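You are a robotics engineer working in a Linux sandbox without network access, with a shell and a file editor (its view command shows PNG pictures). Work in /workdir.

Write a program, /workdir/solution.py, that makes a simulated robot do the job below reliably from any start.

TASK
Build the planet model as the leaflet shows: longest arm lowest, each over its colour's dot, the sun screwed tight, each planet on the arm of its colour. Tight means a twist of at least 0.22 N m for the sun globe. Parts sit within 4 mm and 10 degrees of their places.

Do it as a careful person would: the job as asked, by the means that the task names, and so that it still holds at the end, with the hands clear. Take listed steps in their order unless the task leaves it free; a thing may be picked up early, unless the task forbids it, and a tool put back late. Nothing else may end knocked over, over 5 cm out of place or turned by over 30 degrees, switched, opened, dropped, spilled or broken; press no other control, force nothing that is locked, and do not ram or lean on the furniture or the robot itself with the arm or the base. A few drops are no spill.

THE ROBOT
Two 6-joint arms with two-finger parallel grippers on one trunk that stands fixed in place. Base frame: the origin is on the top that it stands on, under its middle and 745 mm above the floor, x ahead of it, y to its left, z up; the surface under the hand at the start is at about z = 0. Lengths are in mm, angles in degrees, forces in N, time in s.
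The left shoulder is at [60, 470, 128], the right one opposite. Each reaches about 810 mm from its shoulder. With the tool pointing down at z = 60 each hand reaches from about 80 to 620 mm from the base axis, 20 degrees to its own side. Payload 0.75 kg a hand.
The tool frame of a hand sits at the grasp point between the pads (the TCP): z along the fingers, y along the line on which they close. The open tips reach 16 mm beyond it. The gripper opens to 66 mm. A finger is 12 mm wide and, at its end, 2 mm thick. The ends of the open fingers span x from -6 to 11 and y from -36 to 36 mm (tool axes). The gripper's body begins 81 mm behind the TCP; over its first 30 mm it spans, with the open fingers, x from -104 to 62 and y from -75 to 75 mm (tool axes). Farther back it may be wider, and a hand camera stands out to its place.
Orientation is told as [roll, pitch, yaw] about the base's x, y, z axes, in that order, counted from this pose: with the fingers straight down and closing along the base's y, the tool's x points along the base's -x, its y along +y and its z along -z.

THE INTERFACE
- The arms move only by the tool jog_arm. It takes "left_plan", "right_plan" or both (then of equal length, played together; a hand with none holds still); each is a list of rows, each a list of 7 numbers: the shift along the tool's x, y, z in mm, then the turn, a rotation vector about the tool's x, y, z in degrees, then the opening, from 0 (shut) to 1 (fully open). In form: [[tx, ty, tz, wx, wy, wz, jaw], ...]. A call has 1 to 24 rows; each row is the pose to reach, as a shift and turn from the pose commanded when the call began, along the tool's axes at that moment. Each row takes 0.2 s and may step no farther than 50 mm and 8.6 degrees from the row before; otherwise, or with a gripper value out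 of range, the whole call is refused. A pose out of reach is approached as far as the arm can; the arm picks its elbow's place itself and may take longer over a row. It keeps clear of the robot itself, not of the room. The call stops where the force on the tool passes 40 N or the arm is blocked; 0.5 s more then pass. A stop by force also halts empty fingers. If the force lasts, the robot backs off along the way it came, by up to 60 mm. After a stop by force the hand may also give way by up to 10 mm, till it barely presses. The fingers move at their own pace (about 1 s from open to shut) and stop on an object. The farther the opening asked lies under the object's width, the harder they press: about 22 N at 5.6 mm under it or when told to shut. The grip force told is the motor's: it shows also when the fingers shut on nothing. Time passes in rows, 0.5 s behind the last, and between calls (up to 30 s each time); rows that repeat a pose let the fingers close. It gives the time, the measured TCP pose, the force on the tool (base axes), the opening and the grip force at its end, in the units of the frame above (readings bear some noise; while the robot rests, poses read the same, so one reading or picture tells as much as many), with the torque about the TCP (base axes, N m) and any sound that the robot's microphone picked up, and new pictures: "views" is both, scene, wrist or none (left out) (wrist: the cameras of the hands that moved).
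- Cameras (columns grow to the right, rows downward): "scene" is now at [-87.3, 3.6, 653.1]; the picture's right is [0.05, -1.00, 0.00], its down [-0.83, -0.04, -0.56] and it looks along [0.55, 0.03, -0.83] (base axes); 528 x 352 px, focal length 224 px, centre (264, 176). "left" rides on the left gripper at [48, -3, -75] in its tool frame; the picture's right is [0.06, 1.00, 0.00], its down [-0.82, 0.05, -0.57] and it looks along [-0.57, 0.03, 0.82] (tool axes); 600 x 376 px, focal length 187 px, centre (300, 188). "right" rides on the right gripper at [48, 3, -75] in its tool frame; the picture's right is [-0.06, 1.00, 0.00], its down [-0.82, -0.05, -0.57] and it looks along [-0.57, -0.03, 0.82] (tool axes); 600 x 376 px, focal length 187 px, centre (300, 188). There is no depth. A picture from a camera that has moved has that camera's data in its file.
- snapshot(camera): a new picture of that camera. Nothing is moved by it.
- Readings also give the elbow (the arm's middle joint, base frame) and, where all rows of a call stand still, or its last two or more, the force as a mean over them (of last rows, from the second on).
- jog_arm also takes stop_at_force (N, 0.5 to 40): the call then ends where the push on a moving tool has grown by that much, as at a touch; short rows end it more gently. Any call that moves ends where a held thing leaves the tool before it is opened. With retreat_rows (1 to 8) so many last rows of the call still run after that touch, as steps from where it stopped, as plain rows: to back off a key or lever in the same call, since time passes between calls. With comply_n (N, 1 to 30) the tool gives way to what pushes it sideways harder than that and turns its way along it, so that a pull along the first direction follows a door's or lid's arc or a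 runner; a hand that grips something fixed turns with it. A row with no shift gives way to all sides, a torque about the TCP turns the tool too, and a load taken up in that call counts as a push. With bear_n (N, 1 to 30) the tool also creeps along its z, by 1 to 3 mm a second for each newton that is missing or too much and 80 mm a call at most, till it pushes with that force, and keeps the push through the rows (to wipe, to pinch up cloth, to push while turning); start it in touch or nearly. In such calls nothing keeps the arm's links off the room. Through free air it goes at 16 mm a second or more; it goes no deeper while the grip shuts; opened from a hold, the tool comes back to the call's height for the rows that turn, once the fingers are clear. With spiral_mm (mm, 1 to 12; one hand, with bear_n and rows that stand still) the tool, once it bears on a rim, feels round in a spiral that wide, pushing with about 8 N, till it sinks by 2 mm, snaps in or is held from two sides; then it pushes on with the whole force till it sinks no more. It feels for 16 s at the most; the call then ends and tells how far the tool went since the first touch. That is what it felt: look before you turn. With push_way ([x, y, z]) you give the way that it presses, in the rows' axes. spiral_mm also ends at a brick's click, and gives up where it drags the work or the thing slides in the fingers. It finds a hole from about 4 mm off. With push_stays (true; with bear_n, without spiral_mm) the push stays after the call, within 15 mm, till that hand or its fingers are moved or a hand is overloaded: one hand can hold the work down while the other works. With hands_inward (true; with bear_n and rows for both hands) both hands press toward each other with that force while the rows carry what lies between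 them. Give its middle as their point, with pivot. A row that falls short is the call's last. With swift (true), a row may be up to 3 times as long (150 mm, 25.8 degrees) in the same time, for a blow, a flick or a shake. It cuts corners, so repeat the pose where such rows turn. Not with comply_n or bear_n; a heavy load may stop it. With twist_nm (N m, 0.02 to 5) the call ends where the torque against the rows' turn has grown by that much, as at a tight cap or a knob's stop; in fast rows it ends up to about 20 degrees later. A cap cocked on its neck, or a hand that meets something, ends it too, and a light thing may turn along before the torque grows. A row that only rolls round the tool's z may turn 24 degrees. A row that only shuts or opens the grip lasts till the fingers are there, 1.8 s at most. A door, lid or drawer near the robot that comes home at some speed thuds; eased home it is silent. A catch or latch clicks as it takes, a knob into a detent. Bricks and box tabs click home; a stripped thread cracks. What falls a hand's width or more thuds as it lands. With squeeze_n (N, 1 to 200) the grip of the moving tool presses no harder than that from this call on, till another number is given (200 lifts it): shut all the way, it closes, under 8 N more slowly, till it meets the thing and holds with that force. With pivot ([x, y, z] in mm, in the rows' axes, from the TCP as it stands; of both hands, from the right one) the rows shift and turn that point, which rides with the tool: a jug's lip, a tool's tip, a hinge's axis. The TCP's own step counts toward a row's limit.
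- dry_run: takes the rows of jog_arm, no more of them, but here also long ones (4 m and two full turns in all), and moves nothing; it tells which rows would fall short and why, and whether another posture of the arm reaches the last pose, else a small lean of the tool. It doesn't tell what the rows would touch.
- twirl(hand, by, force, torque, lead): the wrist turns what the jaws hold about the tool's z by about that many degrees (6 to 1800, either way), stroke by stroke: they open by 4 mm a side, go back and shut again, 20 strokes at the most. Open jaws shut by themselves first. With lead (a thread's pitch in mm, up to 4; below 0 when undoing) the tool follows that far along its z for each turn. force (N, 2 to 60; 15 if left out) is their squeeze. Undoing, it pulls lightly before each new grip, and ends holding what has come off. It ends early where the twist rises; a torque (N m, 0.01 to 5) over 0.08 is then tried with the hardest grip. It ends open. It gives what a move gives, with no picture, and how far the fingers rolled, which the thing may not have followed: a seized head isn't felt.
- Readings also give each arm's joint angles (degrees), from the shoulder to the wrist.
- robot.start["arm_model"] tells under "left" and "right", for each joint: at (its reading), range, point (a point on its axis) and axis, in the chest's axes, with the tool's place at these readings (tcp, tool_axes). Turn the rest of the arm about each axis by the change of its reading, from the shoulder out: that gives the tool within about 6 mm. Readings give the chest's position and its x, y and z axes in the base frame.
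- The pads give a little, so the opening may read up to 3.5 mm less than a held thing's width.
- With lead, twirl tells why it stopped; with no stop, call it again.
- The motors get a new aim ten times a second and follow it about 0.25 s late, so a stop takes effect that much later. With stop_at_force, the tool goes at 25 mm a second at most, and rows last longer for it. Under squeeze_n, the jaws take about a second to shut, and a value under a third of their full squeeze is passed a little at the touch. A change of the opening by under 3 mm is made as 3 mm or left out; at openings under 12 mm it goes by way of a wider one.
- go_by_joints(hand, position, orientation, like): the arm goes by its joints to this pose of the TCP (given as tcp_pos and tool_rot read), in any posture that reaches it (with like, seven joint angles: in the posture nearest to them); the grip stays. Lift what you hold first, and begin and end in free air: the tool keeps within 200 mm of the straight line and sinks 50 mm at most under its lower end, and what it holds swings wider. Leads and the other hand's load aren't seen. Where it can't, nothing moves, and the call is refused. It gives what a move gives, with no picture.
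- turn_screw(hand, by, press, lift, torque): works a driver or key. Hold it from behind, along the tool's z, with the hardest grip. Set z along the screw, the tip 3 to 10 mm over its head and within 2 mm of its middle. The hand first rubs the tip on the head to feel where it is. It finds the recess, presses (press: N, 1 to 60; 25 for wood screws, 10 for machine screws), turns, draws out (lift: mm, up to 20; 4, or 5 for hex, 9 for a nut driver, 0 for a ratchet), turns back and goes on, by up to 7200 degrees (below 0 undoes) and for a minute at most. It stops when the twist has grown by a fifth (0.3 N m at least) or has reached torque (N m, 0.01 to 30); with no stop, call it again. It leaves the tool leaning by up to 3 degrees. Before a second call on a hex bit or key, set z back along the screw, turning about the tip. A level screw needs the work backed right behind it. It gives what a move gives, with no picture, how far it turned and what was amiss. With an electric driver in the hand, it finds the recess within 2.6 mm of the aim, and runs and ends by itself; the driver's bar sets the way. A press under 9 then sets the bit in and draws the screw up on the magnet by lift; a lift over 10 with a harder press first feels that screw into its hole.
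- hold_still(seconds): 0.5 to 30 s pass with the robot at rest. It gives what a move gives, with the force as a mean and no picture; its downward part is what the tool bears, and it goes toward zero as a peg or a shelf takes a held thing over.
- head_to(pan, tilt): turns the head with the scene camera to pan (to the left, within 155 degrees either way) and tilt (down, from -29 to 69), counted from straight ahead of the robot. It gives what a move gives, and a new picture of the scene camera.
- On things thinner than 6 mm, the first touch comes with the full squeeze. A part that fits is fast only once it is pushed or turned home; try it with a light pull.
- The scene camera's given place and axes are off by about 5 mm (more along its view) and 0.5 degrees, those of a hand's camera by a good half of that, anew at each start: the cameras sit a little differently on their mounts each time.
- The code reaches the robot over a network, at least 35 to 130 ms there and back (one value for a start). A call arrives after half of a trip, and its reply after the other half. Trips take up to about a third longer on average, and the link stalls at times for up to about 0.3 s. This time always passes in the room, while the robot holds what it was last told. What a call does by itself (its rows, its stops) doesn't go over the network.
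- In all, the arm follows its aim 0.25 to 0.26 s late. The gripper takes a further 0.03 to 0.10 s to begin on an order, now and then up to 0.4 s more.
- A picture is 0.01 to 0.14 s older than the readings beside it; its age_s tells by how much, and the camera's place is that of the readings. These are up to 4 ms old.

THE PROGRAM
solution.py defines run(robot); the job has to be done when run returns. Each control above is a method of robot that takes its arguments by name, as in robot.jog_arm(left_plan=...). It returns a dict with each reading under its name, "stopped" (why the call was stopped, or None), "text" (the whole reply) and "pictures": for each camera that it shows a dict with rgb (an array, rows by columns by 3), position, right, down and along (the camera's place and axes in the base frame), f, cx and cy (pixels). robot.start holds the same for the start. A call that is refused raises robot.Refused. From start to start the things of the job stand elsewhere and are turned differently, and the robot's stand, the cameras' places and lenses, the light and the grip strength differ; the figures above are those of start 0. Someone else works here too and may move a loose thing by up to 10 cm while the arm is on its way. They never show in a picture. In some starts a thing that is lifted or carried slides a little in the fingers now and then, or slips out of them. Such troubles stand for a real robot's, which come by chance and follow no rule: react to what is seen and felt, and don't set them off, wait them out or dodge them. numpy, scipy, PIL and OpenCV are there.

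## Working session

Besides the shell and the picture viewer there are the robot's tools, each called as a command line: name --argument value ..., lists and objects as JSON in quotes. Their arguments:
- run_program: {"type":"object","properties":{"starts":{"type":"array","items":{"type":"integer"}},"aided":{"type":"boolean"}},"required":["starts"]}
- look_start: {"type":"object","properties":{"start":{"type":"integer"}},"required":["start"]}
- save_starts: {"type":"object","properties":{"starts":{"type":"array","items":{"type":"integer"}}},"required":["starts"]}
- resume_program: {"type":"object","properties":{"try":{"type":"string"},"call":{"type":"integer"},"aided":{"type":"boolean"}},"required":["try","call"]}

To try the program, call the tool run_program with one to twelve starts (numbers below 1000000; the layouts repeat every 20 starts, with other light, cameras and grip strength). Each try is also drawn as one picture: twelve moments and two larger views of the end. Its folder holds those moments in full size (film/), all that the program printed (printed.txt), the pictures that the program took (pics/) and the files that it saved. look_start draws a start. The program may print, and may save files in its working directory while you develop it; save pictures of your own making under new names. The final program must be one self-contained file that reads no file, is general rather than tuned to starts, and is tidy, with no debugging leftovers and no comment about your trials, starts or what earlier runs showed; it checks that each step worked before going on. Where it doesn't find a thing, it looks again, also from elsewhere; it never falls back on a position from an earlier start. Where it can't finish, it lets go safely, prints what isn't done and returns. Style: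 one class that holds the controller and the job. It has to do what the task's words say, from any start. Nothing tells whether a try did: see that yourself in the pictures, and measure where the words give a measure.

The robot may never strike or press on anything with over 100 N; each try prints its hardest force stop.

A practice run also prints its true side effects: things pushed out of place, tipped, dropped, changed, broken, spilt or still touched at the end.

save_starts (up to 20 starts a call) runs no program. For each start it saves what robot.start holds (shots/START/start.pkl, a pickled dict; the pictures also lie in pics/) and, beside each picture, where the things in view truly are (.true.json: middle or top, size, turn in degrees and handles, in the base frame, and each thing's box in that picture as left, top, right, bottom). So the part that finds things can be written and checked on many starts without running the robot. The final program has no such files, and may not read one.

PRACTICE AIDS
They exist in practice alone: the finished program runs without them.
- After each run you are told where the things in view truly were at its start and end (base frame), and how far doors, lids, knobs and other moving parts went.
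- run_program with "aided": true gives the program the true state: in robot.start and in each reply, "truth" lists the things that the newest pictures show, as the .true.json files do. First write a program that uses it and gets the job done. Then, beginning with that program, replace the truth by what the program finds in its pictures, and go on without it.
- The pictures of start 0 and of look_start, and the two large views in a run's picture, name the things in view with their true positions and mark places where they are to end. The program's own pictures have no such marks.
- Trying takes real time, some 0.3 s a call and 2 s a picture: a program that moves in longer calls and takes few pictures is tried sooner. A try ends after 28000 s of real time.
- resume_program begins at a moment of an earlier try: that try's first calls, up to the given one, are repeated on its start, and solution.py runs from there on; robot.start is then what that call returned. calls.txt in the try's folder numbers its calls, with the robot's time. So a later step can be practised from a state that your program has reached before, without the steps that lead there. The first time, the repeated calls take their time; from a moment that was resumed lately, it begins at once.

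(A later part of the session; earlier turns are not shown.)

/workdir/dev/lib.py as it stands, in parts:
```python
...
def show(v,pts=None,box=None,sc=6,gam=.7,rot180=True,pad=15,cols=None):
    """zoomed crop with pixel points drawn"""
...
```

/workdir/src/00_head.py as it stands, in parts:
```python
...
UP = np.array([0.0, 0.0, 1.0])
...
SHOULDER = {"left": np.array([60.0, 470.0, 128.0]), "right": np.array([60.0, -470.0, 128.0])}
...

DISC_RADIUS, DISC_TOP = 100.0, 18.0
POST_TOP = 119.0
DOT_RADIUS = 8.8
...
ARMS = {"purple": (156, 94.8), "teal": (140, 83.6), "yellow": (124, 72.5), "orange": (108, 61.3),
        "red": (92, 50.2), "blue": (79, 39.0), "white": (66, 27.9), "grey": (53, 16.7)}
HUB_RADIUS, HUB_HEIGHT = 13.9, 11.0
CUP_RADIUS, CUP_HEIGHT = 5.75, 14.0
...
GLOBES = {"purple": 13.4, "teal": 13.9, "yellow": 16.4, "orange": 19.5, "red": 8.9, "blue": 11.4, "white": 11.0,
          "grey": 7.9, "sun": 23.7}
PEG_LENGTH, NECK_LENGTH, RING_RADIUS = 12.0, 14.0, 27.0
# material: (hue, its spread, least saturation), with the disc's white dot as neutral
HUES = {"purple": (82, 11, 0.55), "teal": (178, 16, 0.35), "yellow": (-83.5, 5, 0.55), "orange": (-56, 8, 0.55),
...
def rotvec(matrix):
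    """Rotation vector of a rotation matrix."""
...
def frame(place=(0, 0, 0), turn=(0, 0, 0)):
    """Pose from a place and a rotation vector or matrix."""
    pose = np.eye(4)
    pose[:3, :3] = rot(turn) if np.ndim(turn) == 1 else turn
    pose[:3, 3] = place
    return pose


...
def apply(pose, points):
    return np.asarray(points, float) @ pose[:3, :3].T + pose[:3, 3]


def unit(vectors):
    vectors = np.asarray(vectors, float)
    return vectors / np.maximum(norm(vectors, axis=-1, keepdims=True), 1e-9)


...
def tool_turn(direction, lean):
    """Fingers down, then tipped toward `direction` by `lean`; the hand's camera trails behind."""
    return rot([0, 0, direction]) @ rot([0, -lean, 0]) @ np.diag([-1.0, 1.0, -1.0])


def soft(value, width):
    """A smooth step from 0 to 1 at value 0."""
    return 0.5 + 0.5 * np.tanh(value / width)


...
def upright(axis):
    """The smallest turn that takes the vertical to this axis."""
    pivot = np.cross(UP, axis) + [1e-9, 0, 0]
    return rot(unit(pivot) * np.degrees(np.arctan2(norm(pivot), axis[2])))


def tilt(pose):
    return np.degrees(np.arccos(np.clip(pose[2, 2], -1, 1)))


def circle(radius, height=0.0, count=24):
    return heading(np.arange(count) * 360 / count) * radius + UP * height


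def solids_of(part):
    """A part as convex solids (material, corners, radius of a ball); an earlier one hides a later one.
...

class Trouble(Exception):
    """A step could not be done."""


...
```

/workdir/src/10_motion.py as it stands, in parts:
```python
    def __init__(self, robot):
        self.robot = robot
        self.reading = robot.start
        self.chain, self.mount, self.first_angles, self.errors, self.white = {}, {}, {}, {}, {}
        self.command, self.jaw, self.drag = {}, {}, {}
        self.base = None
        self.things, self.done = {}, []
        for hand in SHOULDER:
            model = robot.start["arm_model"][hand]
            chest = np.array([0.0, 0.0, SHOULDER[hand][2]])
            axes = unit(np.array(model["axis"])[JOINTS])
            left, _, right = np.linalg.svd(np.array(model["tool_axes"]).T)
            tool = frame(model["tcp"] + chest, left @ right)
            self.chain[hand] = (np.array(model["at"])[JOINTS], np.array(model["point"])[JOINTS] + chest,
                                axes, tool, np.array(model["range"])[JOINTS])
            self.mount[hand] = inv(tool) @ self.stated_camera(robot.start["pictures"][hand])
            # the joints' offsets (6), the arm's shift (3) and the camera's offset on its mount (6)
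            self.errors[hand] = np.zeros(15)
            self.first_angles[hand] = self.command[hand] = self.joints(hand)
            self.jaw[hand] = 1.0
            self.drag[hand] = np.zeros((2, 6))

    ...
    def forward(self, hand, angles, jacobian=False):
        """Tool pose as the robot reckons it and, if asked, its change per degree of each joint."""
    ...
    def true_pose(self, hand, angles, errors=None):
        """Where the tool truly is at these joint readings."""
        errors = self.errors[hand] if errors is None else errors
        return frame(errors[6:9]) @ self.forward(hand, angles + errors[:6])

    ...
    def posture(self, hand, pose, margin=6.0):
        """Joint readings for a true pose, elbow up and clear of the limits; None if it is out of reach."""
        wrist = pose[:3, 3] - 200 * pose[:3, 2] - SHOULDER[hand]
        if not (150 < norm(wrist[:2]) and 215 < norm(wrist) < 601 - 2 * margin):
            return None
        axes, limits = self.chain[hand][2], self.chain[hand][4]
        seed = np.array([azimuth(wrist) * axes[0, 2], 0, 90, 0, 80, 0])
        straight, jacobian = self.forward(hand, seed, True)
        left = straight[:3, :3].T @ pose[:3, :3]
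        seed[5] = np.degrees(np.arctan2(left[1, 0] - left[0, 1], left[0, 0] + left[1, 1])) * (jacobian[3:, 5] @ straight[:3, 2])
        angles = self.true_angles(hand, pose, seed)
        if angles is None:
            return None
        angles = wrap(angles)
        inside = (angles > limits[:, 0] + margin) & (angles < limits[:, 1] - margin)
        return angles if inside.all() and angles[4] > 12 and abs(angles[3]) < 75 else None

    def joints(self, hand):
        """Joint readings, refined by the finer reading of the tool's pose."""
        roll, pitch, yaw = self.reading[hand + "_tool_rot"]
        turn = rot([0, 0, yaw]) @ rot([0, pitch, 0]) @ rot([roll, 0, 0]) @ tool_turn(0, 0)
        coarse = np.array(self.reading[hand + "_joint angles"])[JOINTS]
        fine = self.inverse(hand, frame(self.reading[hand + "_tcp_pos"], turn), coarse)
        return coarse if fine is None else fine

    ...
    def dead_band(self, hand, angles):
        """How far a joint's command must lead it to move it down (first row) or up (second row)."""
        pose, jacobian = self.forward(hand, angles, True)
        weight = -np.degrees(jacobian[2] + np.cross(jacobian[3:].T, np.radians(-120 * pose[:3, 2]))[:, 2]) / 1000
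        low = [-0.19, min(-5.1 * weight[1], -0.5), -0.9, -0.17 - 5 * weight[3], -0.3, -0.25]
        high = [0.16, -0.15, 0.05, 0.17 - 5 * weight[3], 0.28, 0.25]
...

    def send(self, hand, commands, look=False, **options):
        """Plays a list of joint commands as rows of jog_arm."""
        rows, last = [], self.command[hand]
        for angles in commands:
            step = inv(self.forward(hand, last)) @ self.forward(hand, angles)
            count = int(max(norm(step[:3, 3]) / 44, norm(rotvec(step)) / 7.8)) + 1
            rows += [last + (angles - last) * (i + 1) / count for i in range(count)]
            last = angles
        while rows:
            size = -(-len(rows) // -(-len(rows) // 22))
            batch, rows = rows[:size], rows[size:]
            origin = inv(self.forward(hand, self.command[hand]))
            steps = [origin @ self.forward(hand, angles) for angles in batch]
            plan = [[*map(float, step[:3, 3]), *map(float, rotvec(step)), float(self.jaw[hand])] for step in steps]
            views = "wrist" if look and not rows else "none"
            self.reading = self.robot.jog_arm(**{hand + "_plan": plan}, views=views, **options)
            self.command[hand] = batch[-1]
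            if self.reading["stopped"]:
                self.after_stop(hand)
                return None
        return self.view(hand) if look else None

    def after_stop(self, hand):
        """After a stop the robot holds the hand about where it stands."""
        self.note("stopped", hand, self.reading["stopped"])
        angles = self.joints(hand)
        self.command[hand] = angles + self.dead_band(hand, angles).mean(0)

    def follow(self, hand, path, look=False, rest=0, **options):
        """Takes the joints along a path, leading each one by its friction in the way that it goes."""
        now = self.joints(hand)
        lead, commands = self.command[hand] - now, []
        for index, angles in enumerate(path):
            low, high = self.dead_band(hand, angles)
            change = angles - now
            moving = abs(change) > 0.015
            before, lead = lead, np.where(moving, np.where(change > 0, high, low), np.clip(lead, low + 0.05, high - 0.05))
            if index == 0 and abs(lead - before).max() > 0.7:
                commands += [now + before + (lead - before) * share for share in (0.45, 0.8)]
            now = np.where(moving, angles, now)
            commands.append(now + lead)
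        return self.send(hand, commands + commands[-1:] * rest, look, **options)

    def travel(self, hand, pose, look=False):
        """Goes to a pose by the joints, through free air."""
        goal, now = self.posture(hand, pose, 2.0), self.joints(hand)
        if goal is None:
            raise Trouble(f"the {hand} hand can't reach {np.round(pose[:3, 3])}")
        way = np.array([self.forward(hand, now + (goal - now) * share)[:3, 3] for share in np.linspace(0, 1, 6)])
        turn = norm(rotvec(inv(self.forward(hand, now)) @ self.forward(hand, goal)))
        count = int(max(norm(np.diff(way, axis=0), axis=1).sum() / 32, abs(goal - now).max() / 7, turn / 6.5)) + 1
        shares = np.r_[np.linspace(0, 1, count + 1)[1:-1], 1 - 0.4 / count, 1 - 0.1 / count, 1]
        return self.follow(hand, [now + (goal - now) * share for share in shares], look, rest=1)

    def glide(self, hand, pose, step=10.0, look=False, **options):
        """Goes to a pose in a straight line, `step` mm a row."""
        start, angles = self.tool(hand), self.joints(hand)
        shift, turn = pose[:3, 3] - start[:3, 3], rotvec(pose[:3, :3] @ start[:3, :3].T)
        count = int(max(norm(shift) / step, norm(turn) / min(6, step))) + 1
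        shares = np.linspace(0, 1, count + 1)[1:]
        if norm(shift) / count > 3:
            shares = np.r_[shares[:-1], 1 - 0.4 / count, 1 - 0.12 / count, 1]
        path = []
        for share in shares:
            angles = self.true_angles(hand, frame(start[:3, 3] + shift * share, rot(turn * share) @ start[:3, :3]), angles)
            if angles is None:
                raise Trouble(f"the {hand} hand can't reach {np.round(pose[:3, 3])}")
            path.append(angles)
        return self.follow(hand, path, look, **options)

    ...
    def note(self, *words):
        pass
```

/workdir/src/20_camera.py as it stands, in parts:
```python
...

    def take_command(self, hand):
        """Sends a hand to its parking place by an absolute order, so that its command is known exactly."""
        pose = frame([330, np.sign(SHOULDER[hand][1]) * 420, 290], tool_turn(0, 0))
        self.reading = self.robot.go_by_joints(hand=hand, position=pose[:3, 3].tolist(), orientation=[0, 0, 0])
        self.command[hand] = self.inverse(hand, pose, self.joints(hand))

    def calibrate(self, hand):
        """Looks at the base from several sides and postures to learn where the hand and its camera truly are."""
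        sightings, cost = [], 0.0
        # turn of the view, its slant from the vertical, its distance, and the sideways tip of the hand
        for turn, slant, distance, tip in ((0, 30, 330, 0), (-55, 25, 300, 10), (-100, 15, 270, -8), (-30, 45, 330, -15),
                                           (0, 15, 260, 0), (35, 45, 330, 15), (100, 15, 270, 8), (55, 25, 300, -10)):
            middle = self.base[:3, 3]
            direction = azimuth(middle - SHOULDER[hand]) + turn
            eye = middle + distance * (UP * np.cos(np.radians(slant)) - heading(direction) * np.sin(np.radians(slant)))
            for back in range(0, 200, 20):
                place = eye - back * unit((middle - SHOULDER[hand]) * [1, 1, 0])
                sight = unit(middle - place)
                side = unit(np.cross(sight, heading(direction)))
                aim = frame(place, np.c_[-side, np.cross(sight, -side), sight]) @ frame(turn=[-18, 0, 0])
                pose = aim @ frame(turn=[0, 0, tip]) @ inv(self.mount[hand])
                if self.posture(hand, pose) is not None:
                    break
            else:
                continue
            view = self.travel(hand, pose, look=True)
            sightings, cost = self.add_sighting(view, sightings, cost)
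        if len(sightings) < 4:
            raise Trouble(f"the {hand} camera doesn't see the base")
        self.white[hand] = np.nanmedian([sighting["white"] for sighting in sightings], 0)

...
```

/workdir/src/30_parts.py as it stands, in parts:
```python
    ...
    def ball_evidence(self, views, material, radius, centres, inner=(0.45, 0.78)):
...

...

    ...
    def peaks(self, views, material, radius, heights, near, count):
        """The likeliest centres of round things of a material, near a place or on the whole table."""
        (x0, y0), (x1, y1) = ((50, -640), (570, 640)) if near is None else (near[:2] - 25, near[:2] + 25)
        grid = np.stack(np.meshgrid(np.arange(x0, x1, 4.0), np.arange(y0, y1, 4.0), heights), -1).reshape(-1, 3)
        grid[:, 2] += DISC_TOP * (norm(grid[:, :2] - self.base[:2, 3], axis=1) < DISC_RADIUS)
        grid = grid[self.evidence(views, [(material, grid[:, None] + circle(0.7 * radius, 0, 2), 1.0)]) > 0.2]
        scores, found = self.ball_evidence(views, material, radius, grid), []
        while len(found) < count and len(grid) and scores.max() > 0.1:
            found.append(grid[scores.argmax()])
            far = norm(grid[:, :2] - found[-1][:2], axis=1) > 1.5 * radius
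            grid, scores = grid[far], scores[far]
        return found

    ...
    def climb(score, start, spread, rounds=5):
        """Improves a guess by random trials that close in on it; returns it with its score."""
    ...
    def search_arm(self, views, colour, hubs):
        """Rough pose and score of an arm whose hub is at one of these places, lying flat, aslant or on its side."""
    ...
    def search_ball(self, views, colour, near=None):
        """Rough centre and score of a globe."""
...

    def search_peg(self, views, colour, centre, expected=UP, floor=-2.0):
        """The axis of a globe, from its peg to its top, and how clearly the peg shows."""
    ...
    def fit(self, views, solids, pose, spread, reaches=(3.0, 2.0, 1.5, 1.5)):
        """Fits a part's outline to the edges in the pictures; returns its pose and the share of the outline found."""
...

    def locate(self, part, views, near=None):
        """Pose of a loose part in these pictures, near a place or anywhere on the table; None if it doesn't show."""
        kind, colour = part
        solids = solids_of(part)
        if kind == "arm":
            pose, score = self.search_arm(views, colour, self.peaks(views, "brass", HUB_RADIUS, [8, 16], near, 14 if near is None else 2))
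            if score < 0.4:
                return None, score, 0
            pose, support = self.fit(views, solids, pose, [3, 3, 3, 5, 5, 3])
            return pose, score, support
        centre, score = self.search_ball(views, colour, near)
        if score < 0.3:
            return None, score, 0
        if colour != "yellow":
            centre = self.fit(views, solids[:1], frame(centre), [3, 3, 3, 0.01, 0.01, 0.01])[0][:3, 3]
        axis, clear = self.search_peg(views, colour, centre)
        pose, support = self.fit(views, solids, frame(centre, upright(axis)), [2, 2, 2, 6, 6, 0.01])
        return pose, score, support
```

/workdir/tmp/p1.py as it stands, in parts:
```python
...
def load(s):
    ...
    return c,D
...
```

```bash
cd /workdir; python3 - <<'E'
p='src/00_head.py'; s=open(p).read()
s=s.replace("""
DISC_RADIUS, DISC_TOP""","""# the gripper as boxes (from, to) in the tool's axes, mirrored in y; the first four ride with the fingers
GRIPPER = np.array([
    [[-6, 0, 0], [8, 6, 16]], [[-12, 0, -16], [12, 12, 0]], [[-19, 0, -32], [20, 19, -16]], [[-26, 0, -81], [28, 27, -32]],
    [[-22, 0, -105], [22, 75, -81]], [[20, 0, -95], [62, 14, -72]], [[-110, 0, -135], [-20, 28, -90]],
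    [[-42, 0, -240], [42, 42, -100]]], float)

DISC_RADIUS, DISC_TOP""")
s=s.replace("POST_TOP = 119.0","HEX_TOP, POST_TOP = 102.0, 119.0\nBOARD_TOP, HOLDER_TOP = 8.0, 22.0")
s=s.replace("HUB_RADIUS, HUB_HEIGHT = 13.9, 11.0","HUB_RADIUS, HUB_HEIGHT, HUB_FLATS, STACK_PITCH = 13.9, 11.0, 24.2, 11.1")
s=s.replace("""class Trouble(Exception):""","""def spheres_of(part):
    \"\"\"A part as rows of spheres (x, y, z, radius), in the same frame as its solids.\"\"\"
    kind, colour = part
    if kind == "base":
        groups = [(np.linspace([0, 0, 25], [0, 0, 98], 10), 7), ([[0, 0, 108], [0, 0, POST_TOP - 4.5]], 4.5)]
    elif kind == "arm":
        reach, height = ARMS[colour]
        groups = [(circle(8.5, 5.5, 6), 5.5), (np.linspace([17, 0, 0.5], [reach, 0, 0.5], reach // 7), 3.5),
                  (np.linspace([reach, 0, 3], [reach, 0, height - 13], int(height // 7)), 3),
                  ([[reach, 0, height - 9], [reach, 0, height - 5]], 6.5)]
    else:
        radius = GLOBES[colour]
        groups = [([[0, 0, 0]], radius), (-UP * np.array([[radius + 3], [radius + 9]]), 3)]
        groups += {"yellow": [(circle(RING_RADIUS - 2.5, 0, 24), 2.5)],
                   "sun": [(circle(6, 4 - radius - NECK_LENGTH, 8), 4)]}.get(colour, [])
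    return np.vstack([np.c_[points, np.full(len(points), radius)] for points, radius in groups])


def placed(part, pose):
    spheres = spheres_of(part)
    return np.c_[apply(pose, spheres[:, :3]), spheres[:, 3]]


def lowest(part, pose):
    \"\"\"Height of a part's lowest point.\"\"\"
    return min(apply(pose, corners)[:, 2].min() - radius for _, corners, radius in solids_of(part))


def backed(tool, distance):
    return tool @ frame([0, 0, -distance])


def raised(pose, height):
    return frame(UP * height) @ pose


def name_of(part):
    return "the sun" if part == SUN else f"the {part[1]} {part[0]}"


class Trouble(Exception):""")
s=s.replace("""# material: (hue""","""BASE, SUN = ("base", "dark"), ("globe", "sun")
PLANETS = [("globe", colour) for colour in reversed(ARMS)]
PARTS = [("arm", colour) for colour in ARMS] + [SUN] + PLANETS
# material: (hue""")
open(p,'w').write(s)

p='src/10_motion.py'; s=open(p).read()
s=s.replace("""        self.things, self.done = {}, []
""","""        # loose parts in the room's frame, mounted parts in the base's frame, each hand's part in its tool's frame
        self.loose, self.mounted, self.held = {}, {}, {}
        self.holders, self.failed_grips = [], []
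""")
a=s.index("    def after_stop"); b=s.index("    def follow")
s=s[:a]+s[b:]
s=s.replace("""                self.after_stop(hand)
                return None
""","""                reason = self.reading["stopped"]
                self.take_command(hand)
                raise Trouble(f"the {hand} hand was stopped: {reason}")
""")
s=s.replace("""    def follow(""",'''    def take_command(self, hand):
        """Gives a hand an absolute order to stay where it is, so that its command is known exactly."""
        angles = self.joints(hand)
        angles = angles + self.dead_band(hand, angles).mean(0)
        pose = self.forward(hand, angles)
        turn = Rotation.from_matrix(pose[:3, :3] @ tool_turn(0, 0)).as_euler("xyz", degrees=True)
        try:
            self.reading = self.robot.go_by_joints(hand=hand, position=pose[:3, 3].tolist(), orientation=turn.tolist(),
                                                   like=np.insert(angles, 2, 0).tolist())
        except self.robot.Refused as refusal:
            self.note("refused", refusal)
        self.command[hand] = angles

    def follow(''')
a=s.index("    def travel"); b=s.index("    def glide")
s=s[:a]+'''    def swing(self, hand, start, goal):
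        """A path of small steps that is straight in the joints' angles."""
        way = np.array([self.forward(hand, angles)[:3, 3] for angles in np.linspace(start, goal, 6)])
        turn = norm(rotvec(inv(self.forward(hand, start)) @ self.forward(hand, goal)))
        count = int(max(norm(np.diff(way, axis=0), axis=1).sum() / 30, abs(goal - start).max() / 7, turn / 6.5)) + 1
        return list(np.linspace(start, goal, count + 1)[1:])

    def above(self, hand, angles, height):
        """Joint readings with the tool that much higher, drawn in or out as far as its reach demands."""
        pose = raised(self.true_pose(hand, angles), height)
        inward = unit((SHOULDER[hand] - pose[:3, 3]) * [1, 1, 0])
        for shift in (0, 15, -15, 30, -30, 50, -50, 75, 100, 130):
            found = self.posture(hand, frame(inward * shift) @ pose, 2.0)
            if found is not None and abs(found - angles).max() < 90:
                return found
        return angles

    def travel(self, hand, pose, look=False):
        """Goes to a pose through free air, rising on the way as far as the things in the room demand."""
        goal, now = self.posture(hand, pose, 2.0), self.joints(hand)
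        if goal is None:
            raise Trouble(f"the {hand} hand can't reach {np.round(pose[:3, 3])}")
        obstacles, best = self.obstacles(), (-np.inf, None)
        ends = [(angles, self.true_pose(hand, angles)[2, 3]) for angles in (now, goal)]
        for level in (0, 130, 160, 190, 220, 250, 290):
            first, last = (self.above(hand, angles, level - height) if level > height + 5 else angles for angles, height in ends)
            middle = self.swing(hand, first, last)
            room = min(self.room(hand, self.true_pose(hand, angles), obstacles) for angles in [first] + middle)
            if room > best[0] + 2:
                best = (room, self.swing(hand, now, first) + middle + self.swing(hand, last, goal))
            if room > 18:
                break
        path = [now]
        for angles in best[1]:
            path += [angles] if abs(angles - path[-1]).max() > 1e-6 else []
        ending = [goal + (path[max(len(path) - 2, 0)] - goal) * share for share in (0.4, 0.1, 0)]
        return self.follow(hand, path[1:-1] + ending, look, rest=1)

'''+s[b:]
s=s.replace("if not (150 < norm(wrist[:2]) and 215 < norm(wrist) < 601 - 2 * margin):","if not (100 < norm(wrist[:2]) and norm(wrist) < 601 - 2 * margin):")
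open(p,'w').write(s)

p='src/20_camera.py'; s=open(p).read()
a=s.index("    def take_command"); b=s.index("    def calibrate")
s=s[:a]+s[b:]
open(p,'w').write(s)

p='src/30_parts.py'; s=open(p).read()
a=s.index("    def locate")
s=s[:a]+'''    def locate(self, part, views, near=None):
        """Pose of a loose part in these pictures, near a place or anywhere on the table; None if it doesn't show."""
        kind, colour = part
        solids = solids_of(part)
        if kind == "arm":
            pose, score = self.search_arm(views, colour, self.peaks(views, "brass", HUB_RADIUS, [8, 16], near, 14 if near is None else 2))
            if score < 0.45:
                return None
            pose, support = self.fit(views, solids, pose, [3, 3, 3, 5, 5, 3])
        else:
            centre, score = self.search_ball(views, colour, near)
            if score < 0.45:
                return None
            pose, support = self.fit(views, solids if colour == "yellow" else solids[:1], frame(centre), [3, 3, 3, 0.01, 0.01, 0.01])
            axis, clear = self.search_peg(views, colour, pose[:3, 3])
            self.note("peg", colour, axis, clear, pose[2, 3] - GLOBES[colour])
            if axis[2] < 0.87 and pose[2, 3] - GLOBES[colour] < 17 + DISC_TOP * self.on_disc(pose[:3, 3]):
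                pose, support = self.fit(views, solids, frame(pose[:3, 3], upright(axis)), [2, 2, 2, 6, 6, 0.01])
        self.note("located", part, score, support, pose[:3, 3], tilt(pose))
        return pose if support > 0.3 else None

    def on_disc(self, points):
        return norm(points[..., :2] - self.base[:2, 3], axis=-1) < DISC_RADIUS

    def find_holders(self, views):
        """The empty holders on the globes' board, by their dark holes."""
        found = self.peaks(views, "hole", 3.3, [HOLDER_TOP], None, 12)
        found = [self.climb(lambda trials: self.ball_evidence(views, "hole", 3.3, trials, (0.1, 0.4)), place, [2, 2, 1.5]) for place in found]
        return [place for place, score in found if score > 0.45 and not self.on_disc(place)]
'''
s=s.replace("grid[:, 2] += DISC_TOP * (norm(grid[:, :2] - self.base[:2, 3], axis=1) < DISC_RADIUS)","grid[:, 2] += DISC_TOP * self.on_disc(grid)")
s=s.replace("""            else:
                paler =""","""            elif material == "hole":
                tone = soft(cv2.medianBlur(bright, 5) * 0 + cv2.blur(bright, (15, 15)) - bright - 0.55, 0.15)
            else:
                paler =""").replace("cv2.medianBlur(bright, 5) * 0 + ","")
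open(p,'w').write(s)
E
cat > tmp/h1.py <<'E'
import sys; sys.path.insert(0,'/workdir/tmp')
from p1 import *
for s in (0,2,5,9,10,12,13,14,16,18,19):
    c,D=load(s); V=D['right']['survey']; t0=time.time(); H=c.find_holders(V); print(s,round(time.time()-t0,1),sorted(np.round(H).astype(int).tolist()))
E
python3 tmp/h1.py
```

```text
0 0.3 [[47, -354, 24], [62, -356, 22], [237, -344, 20], [238, -264, 22], [270, 28, 22], [291, 7, 22], [338, -185, 21], [372, -8, 21], [413, 10, 23], [544, -80, 23], [557, -338, 21], [557, -93, 24]]
2 0.2 [[82, -580, 22], [242, -366, 22], [243, -447, 23], [254, 184, 24], [335, 199, 23], [354, 105, 21], [416, 118, 22], [433, 123, 23], [552, -166, 24], [559, -177, 25]]
5 0.2 [[48, -358, 24], [54, -358, 24], [66, -359, 23], [166, 83, 22], [183, 45, 23], [243, -215, 19], [244, -296, 20], [257, -537, 24], [313, 23, 22], [343, -135, 19], [532, -48, 22], [558, -286, 22]]
9 0.2 [[209, 178, 25], [241, -285, 21], [242, -445, 22], [293, -469, 22], [341, -365, 21], [342, -445, 22], [342, -285, 21], [459, 120, 25], [460, 121, 24], [556, -49, 23], [557, -197, 23], [558, -186, 22]]
10 0.2 [[53, -357, 21], [68, -356, 23], [76, -600, 24], [197, 202, 26], [240, -446, 21], [240, -365, 22], [240, -285, 21], [341, -286, 21], [440, -365, 22], [441, -286, 22], [538, -153, 23]]
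12 0.2 [[50, -355, 23], [237, -395, 20], [238, -235, 22], [240, -93, 23], [338, -396, 20], [338, -236, 21], [401, 201, 26], [535, -120, 24], [537, -110, 23], [545, -98, 25]]
13 0.3 [[149, 26, 23], [233, -347, 21], [235, -266, 19], [235, -224, 20], [335, -268, 20], [336, -188, 20], [435, -189, 19], [451, 211, 23], [533, -388, 22], [537, -353, 23], [541, -62, 24], [542, -74, 22]]
14 0.2 [[188, 47, 24], [241, -345, 21], [241, -265, 21], [274, -388, 20], [285, -43, 25], [309, -41, 22], [340, -345, 21], [340, -185, 21], [551, -40, 22], [559, -60, 23], [562, -29, 24], [568, -318, 21]]
16 0.2 [[242, -345, 22], [242, -186, 20], [243, -266, 20], [317, -41, 22], [342, -345, 21], [342, -185, 19], [387, -3, 22], [396, 238, 23], [442, -185, 20], [443, -265, 20], [540, -61, 24]]
18 0.3 [[240, -345, 22], [240, -187, 21], [340, -346, 20], [340, -185, 20], [487, -228, 20], [540, -75, 23], [563, -337, 22], [564, -85, 23]]
19 0.2 [[153, 49, 22], [241, -295, 21], [241, -216, 21], [241, -136, 21], [259, -536, 23], [303, 9, 23], [305, 11, 23], [311, 16, 23], [341, -296, 21], [341, -135, 21], [559, -54, 24], [565, -283, 19]]
```

```bash
cd /workdir; grep -n "hole" src/*.py; grep -n "def " src/10_motion.py | tr -s ' ' | tr '\n' ' '; python3 - <<'E'
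p='/workdir/src/30_parts.py'; s=open(p).read()
s=s.replace("""                tone = soft(cv2.blur(bright, (15, 15)) - bright - 0.55, 0.15)
""","""                around = cv2.morphologyEx(bright, cv2.MORPH_CLOSE, cv2.getStructuringElement(cv2.MORPH_ELLIPSE, (9, 9)))
                tone = soft(around - bright - 0.55, 0.15) * soft(around + 1.0, 0.15) * soft(cv2.blur(red - blue, (11, 11)) - 0.2, 0.08)
""")
s=s.replace("if score > 0.45 and not self.on_disc(place)]","if score > 0.5 and abs(place[2] - HOLDER_TOP) < 4 and place[0] < 500]")
open(p,'w').write(s)
E
python3 tmp/h1.py
```

```text
src/30_parts.py:36:            elif material == "hole":
src/30_parts.py:87:        """The likeliest centres of round things of a material, near a place or on the whole table."""
src/30_parts.py:243:        """The empty holders on the globes' board, by their dark holes."""
src/30_parts.py:244:        found = self.peaks(views, "hole", 3.3, [HOLDER_TOP], None, 12)
src/30_parts.py:245:        found = [self.climb(lambda trials: self.ball_evidence(views, "hole", 3.3, trials, (0.1, 0.4)), place, [2, 2, 1.5]) for place in found]
1: def __init__(self, robot): 27: def forward(self, hand, angles, jacobian=False): 41: def inverse(self, hand, pose, seed): 53: def true_pose(self, hand, angles, errors=None): 58: def true_angles(self, hand, pose, seed): 64: def posture(self, hand, pose, margin=6.0): 81: def joints(self, hand): 89: def tool(self, hand): 94: def dead_band(self, hand, angles): 102: def send(self, hand, commands, look=False, **options): 125: def take_command(self, hand): 138: def follow(self, hand, path, look=False, rest=0, **options): 153: def swing(self, hand, start, goal): 160: def above(self, hand, angles, height): 170: def travel(self, hand, pose, look=False): 191: def glide(self, hand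, pose, step=10.0, look=False, **options): 207: def point_jacobian(self, hand, point): 213: def settle(self, hand, pose, point=(0, 0, 0), within=0.35, height=1.5, turn=1.0, tries=6): 233: def learn_drag(self, hand, before, wanted): 241: def sink(self, hand, depth, point=(0, 0, 0), step=1.0, **options): 248: def grip(self, hand, opening, look=False, **options): 254: def note(self, *words): 0 0.3 [[237, -345, 20], [238, -264, 22], [238, -185, 22], [247, -298, 26], [338, -185, 22], [438, -185, 21]]
2 0.2 [[242, -447, 21], [242, -367, 23], [243, -286, 21], [254, 186, 22], [341, 144, 22], [342, -447, 22], [343, -285, 22]]
5 0.2 [[243, -215, 19], [243, -135, 19], [244, -296, 19], [342, -135, 19], [413, -98, 25], [443, -134, 18]]
9 0.2 [[196, 166, 24], [210, 181, 22], [241, -445, 22], [242, -365, 21], [242, -285, 21], [292, -470, 23], [341, -365, 22], [342, -445, 22], [342, -285, 21], [441, -285, 23], [442, -365, 23]]
10 0.2 [[158, -376, 21], [158, -370, 24], [198, 202, 26], [239, -285, 23], [240, -445, 22], [240, -365, 21], [340, -286, 22], [441, -366, 21], [441, -286, 22]]
12 0.2 [[214, 220, 23], [237, -395, 21], [237, -235, 22], [337, -396, 21], [338, -235, 21], [438, -317, 20], [438, -237, 21], [462, 134, 23], [470, 254, 23]]
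13 0.2 [[233, -347, 21], [235, -266, 20], [235, -224, 21], [236, -186, 20], [335, -268, 19], [336, -188, 20], [434, -270, 19], [436, -190, 21], [484, -142, 21]]
14 0.2 [[240, -265, 21], [240, -185, 20], [241, -345, 21], [274, -389, 20], [277, -384, 21], [340, -345, 21], [340, -185, 22], [440, -265, 22], [440, -185, 22]]
16 0.2 [[143, -270, 21], [241, -266, 21], [242, -346, 21], [242, -186, 21], [342, -185, 20], [343, -344, 20], [442, -265, 21], [442, -186, 20]]
18 0.2 [[168, -321, 20], [168, -320, 21], [239, -345, 22], [239, -267, 21], [240, -187, 21], [339, -186, 21], [340, -346, 20], [441, -186, 22], [483, -161, 21]]
19 0.2 [[236, -181, 26], [241, -295, 21], [241, -216, 21], [241, -135, 21], [341, -296, 20], [342, -135, 20], [479, -103, 23]]
```

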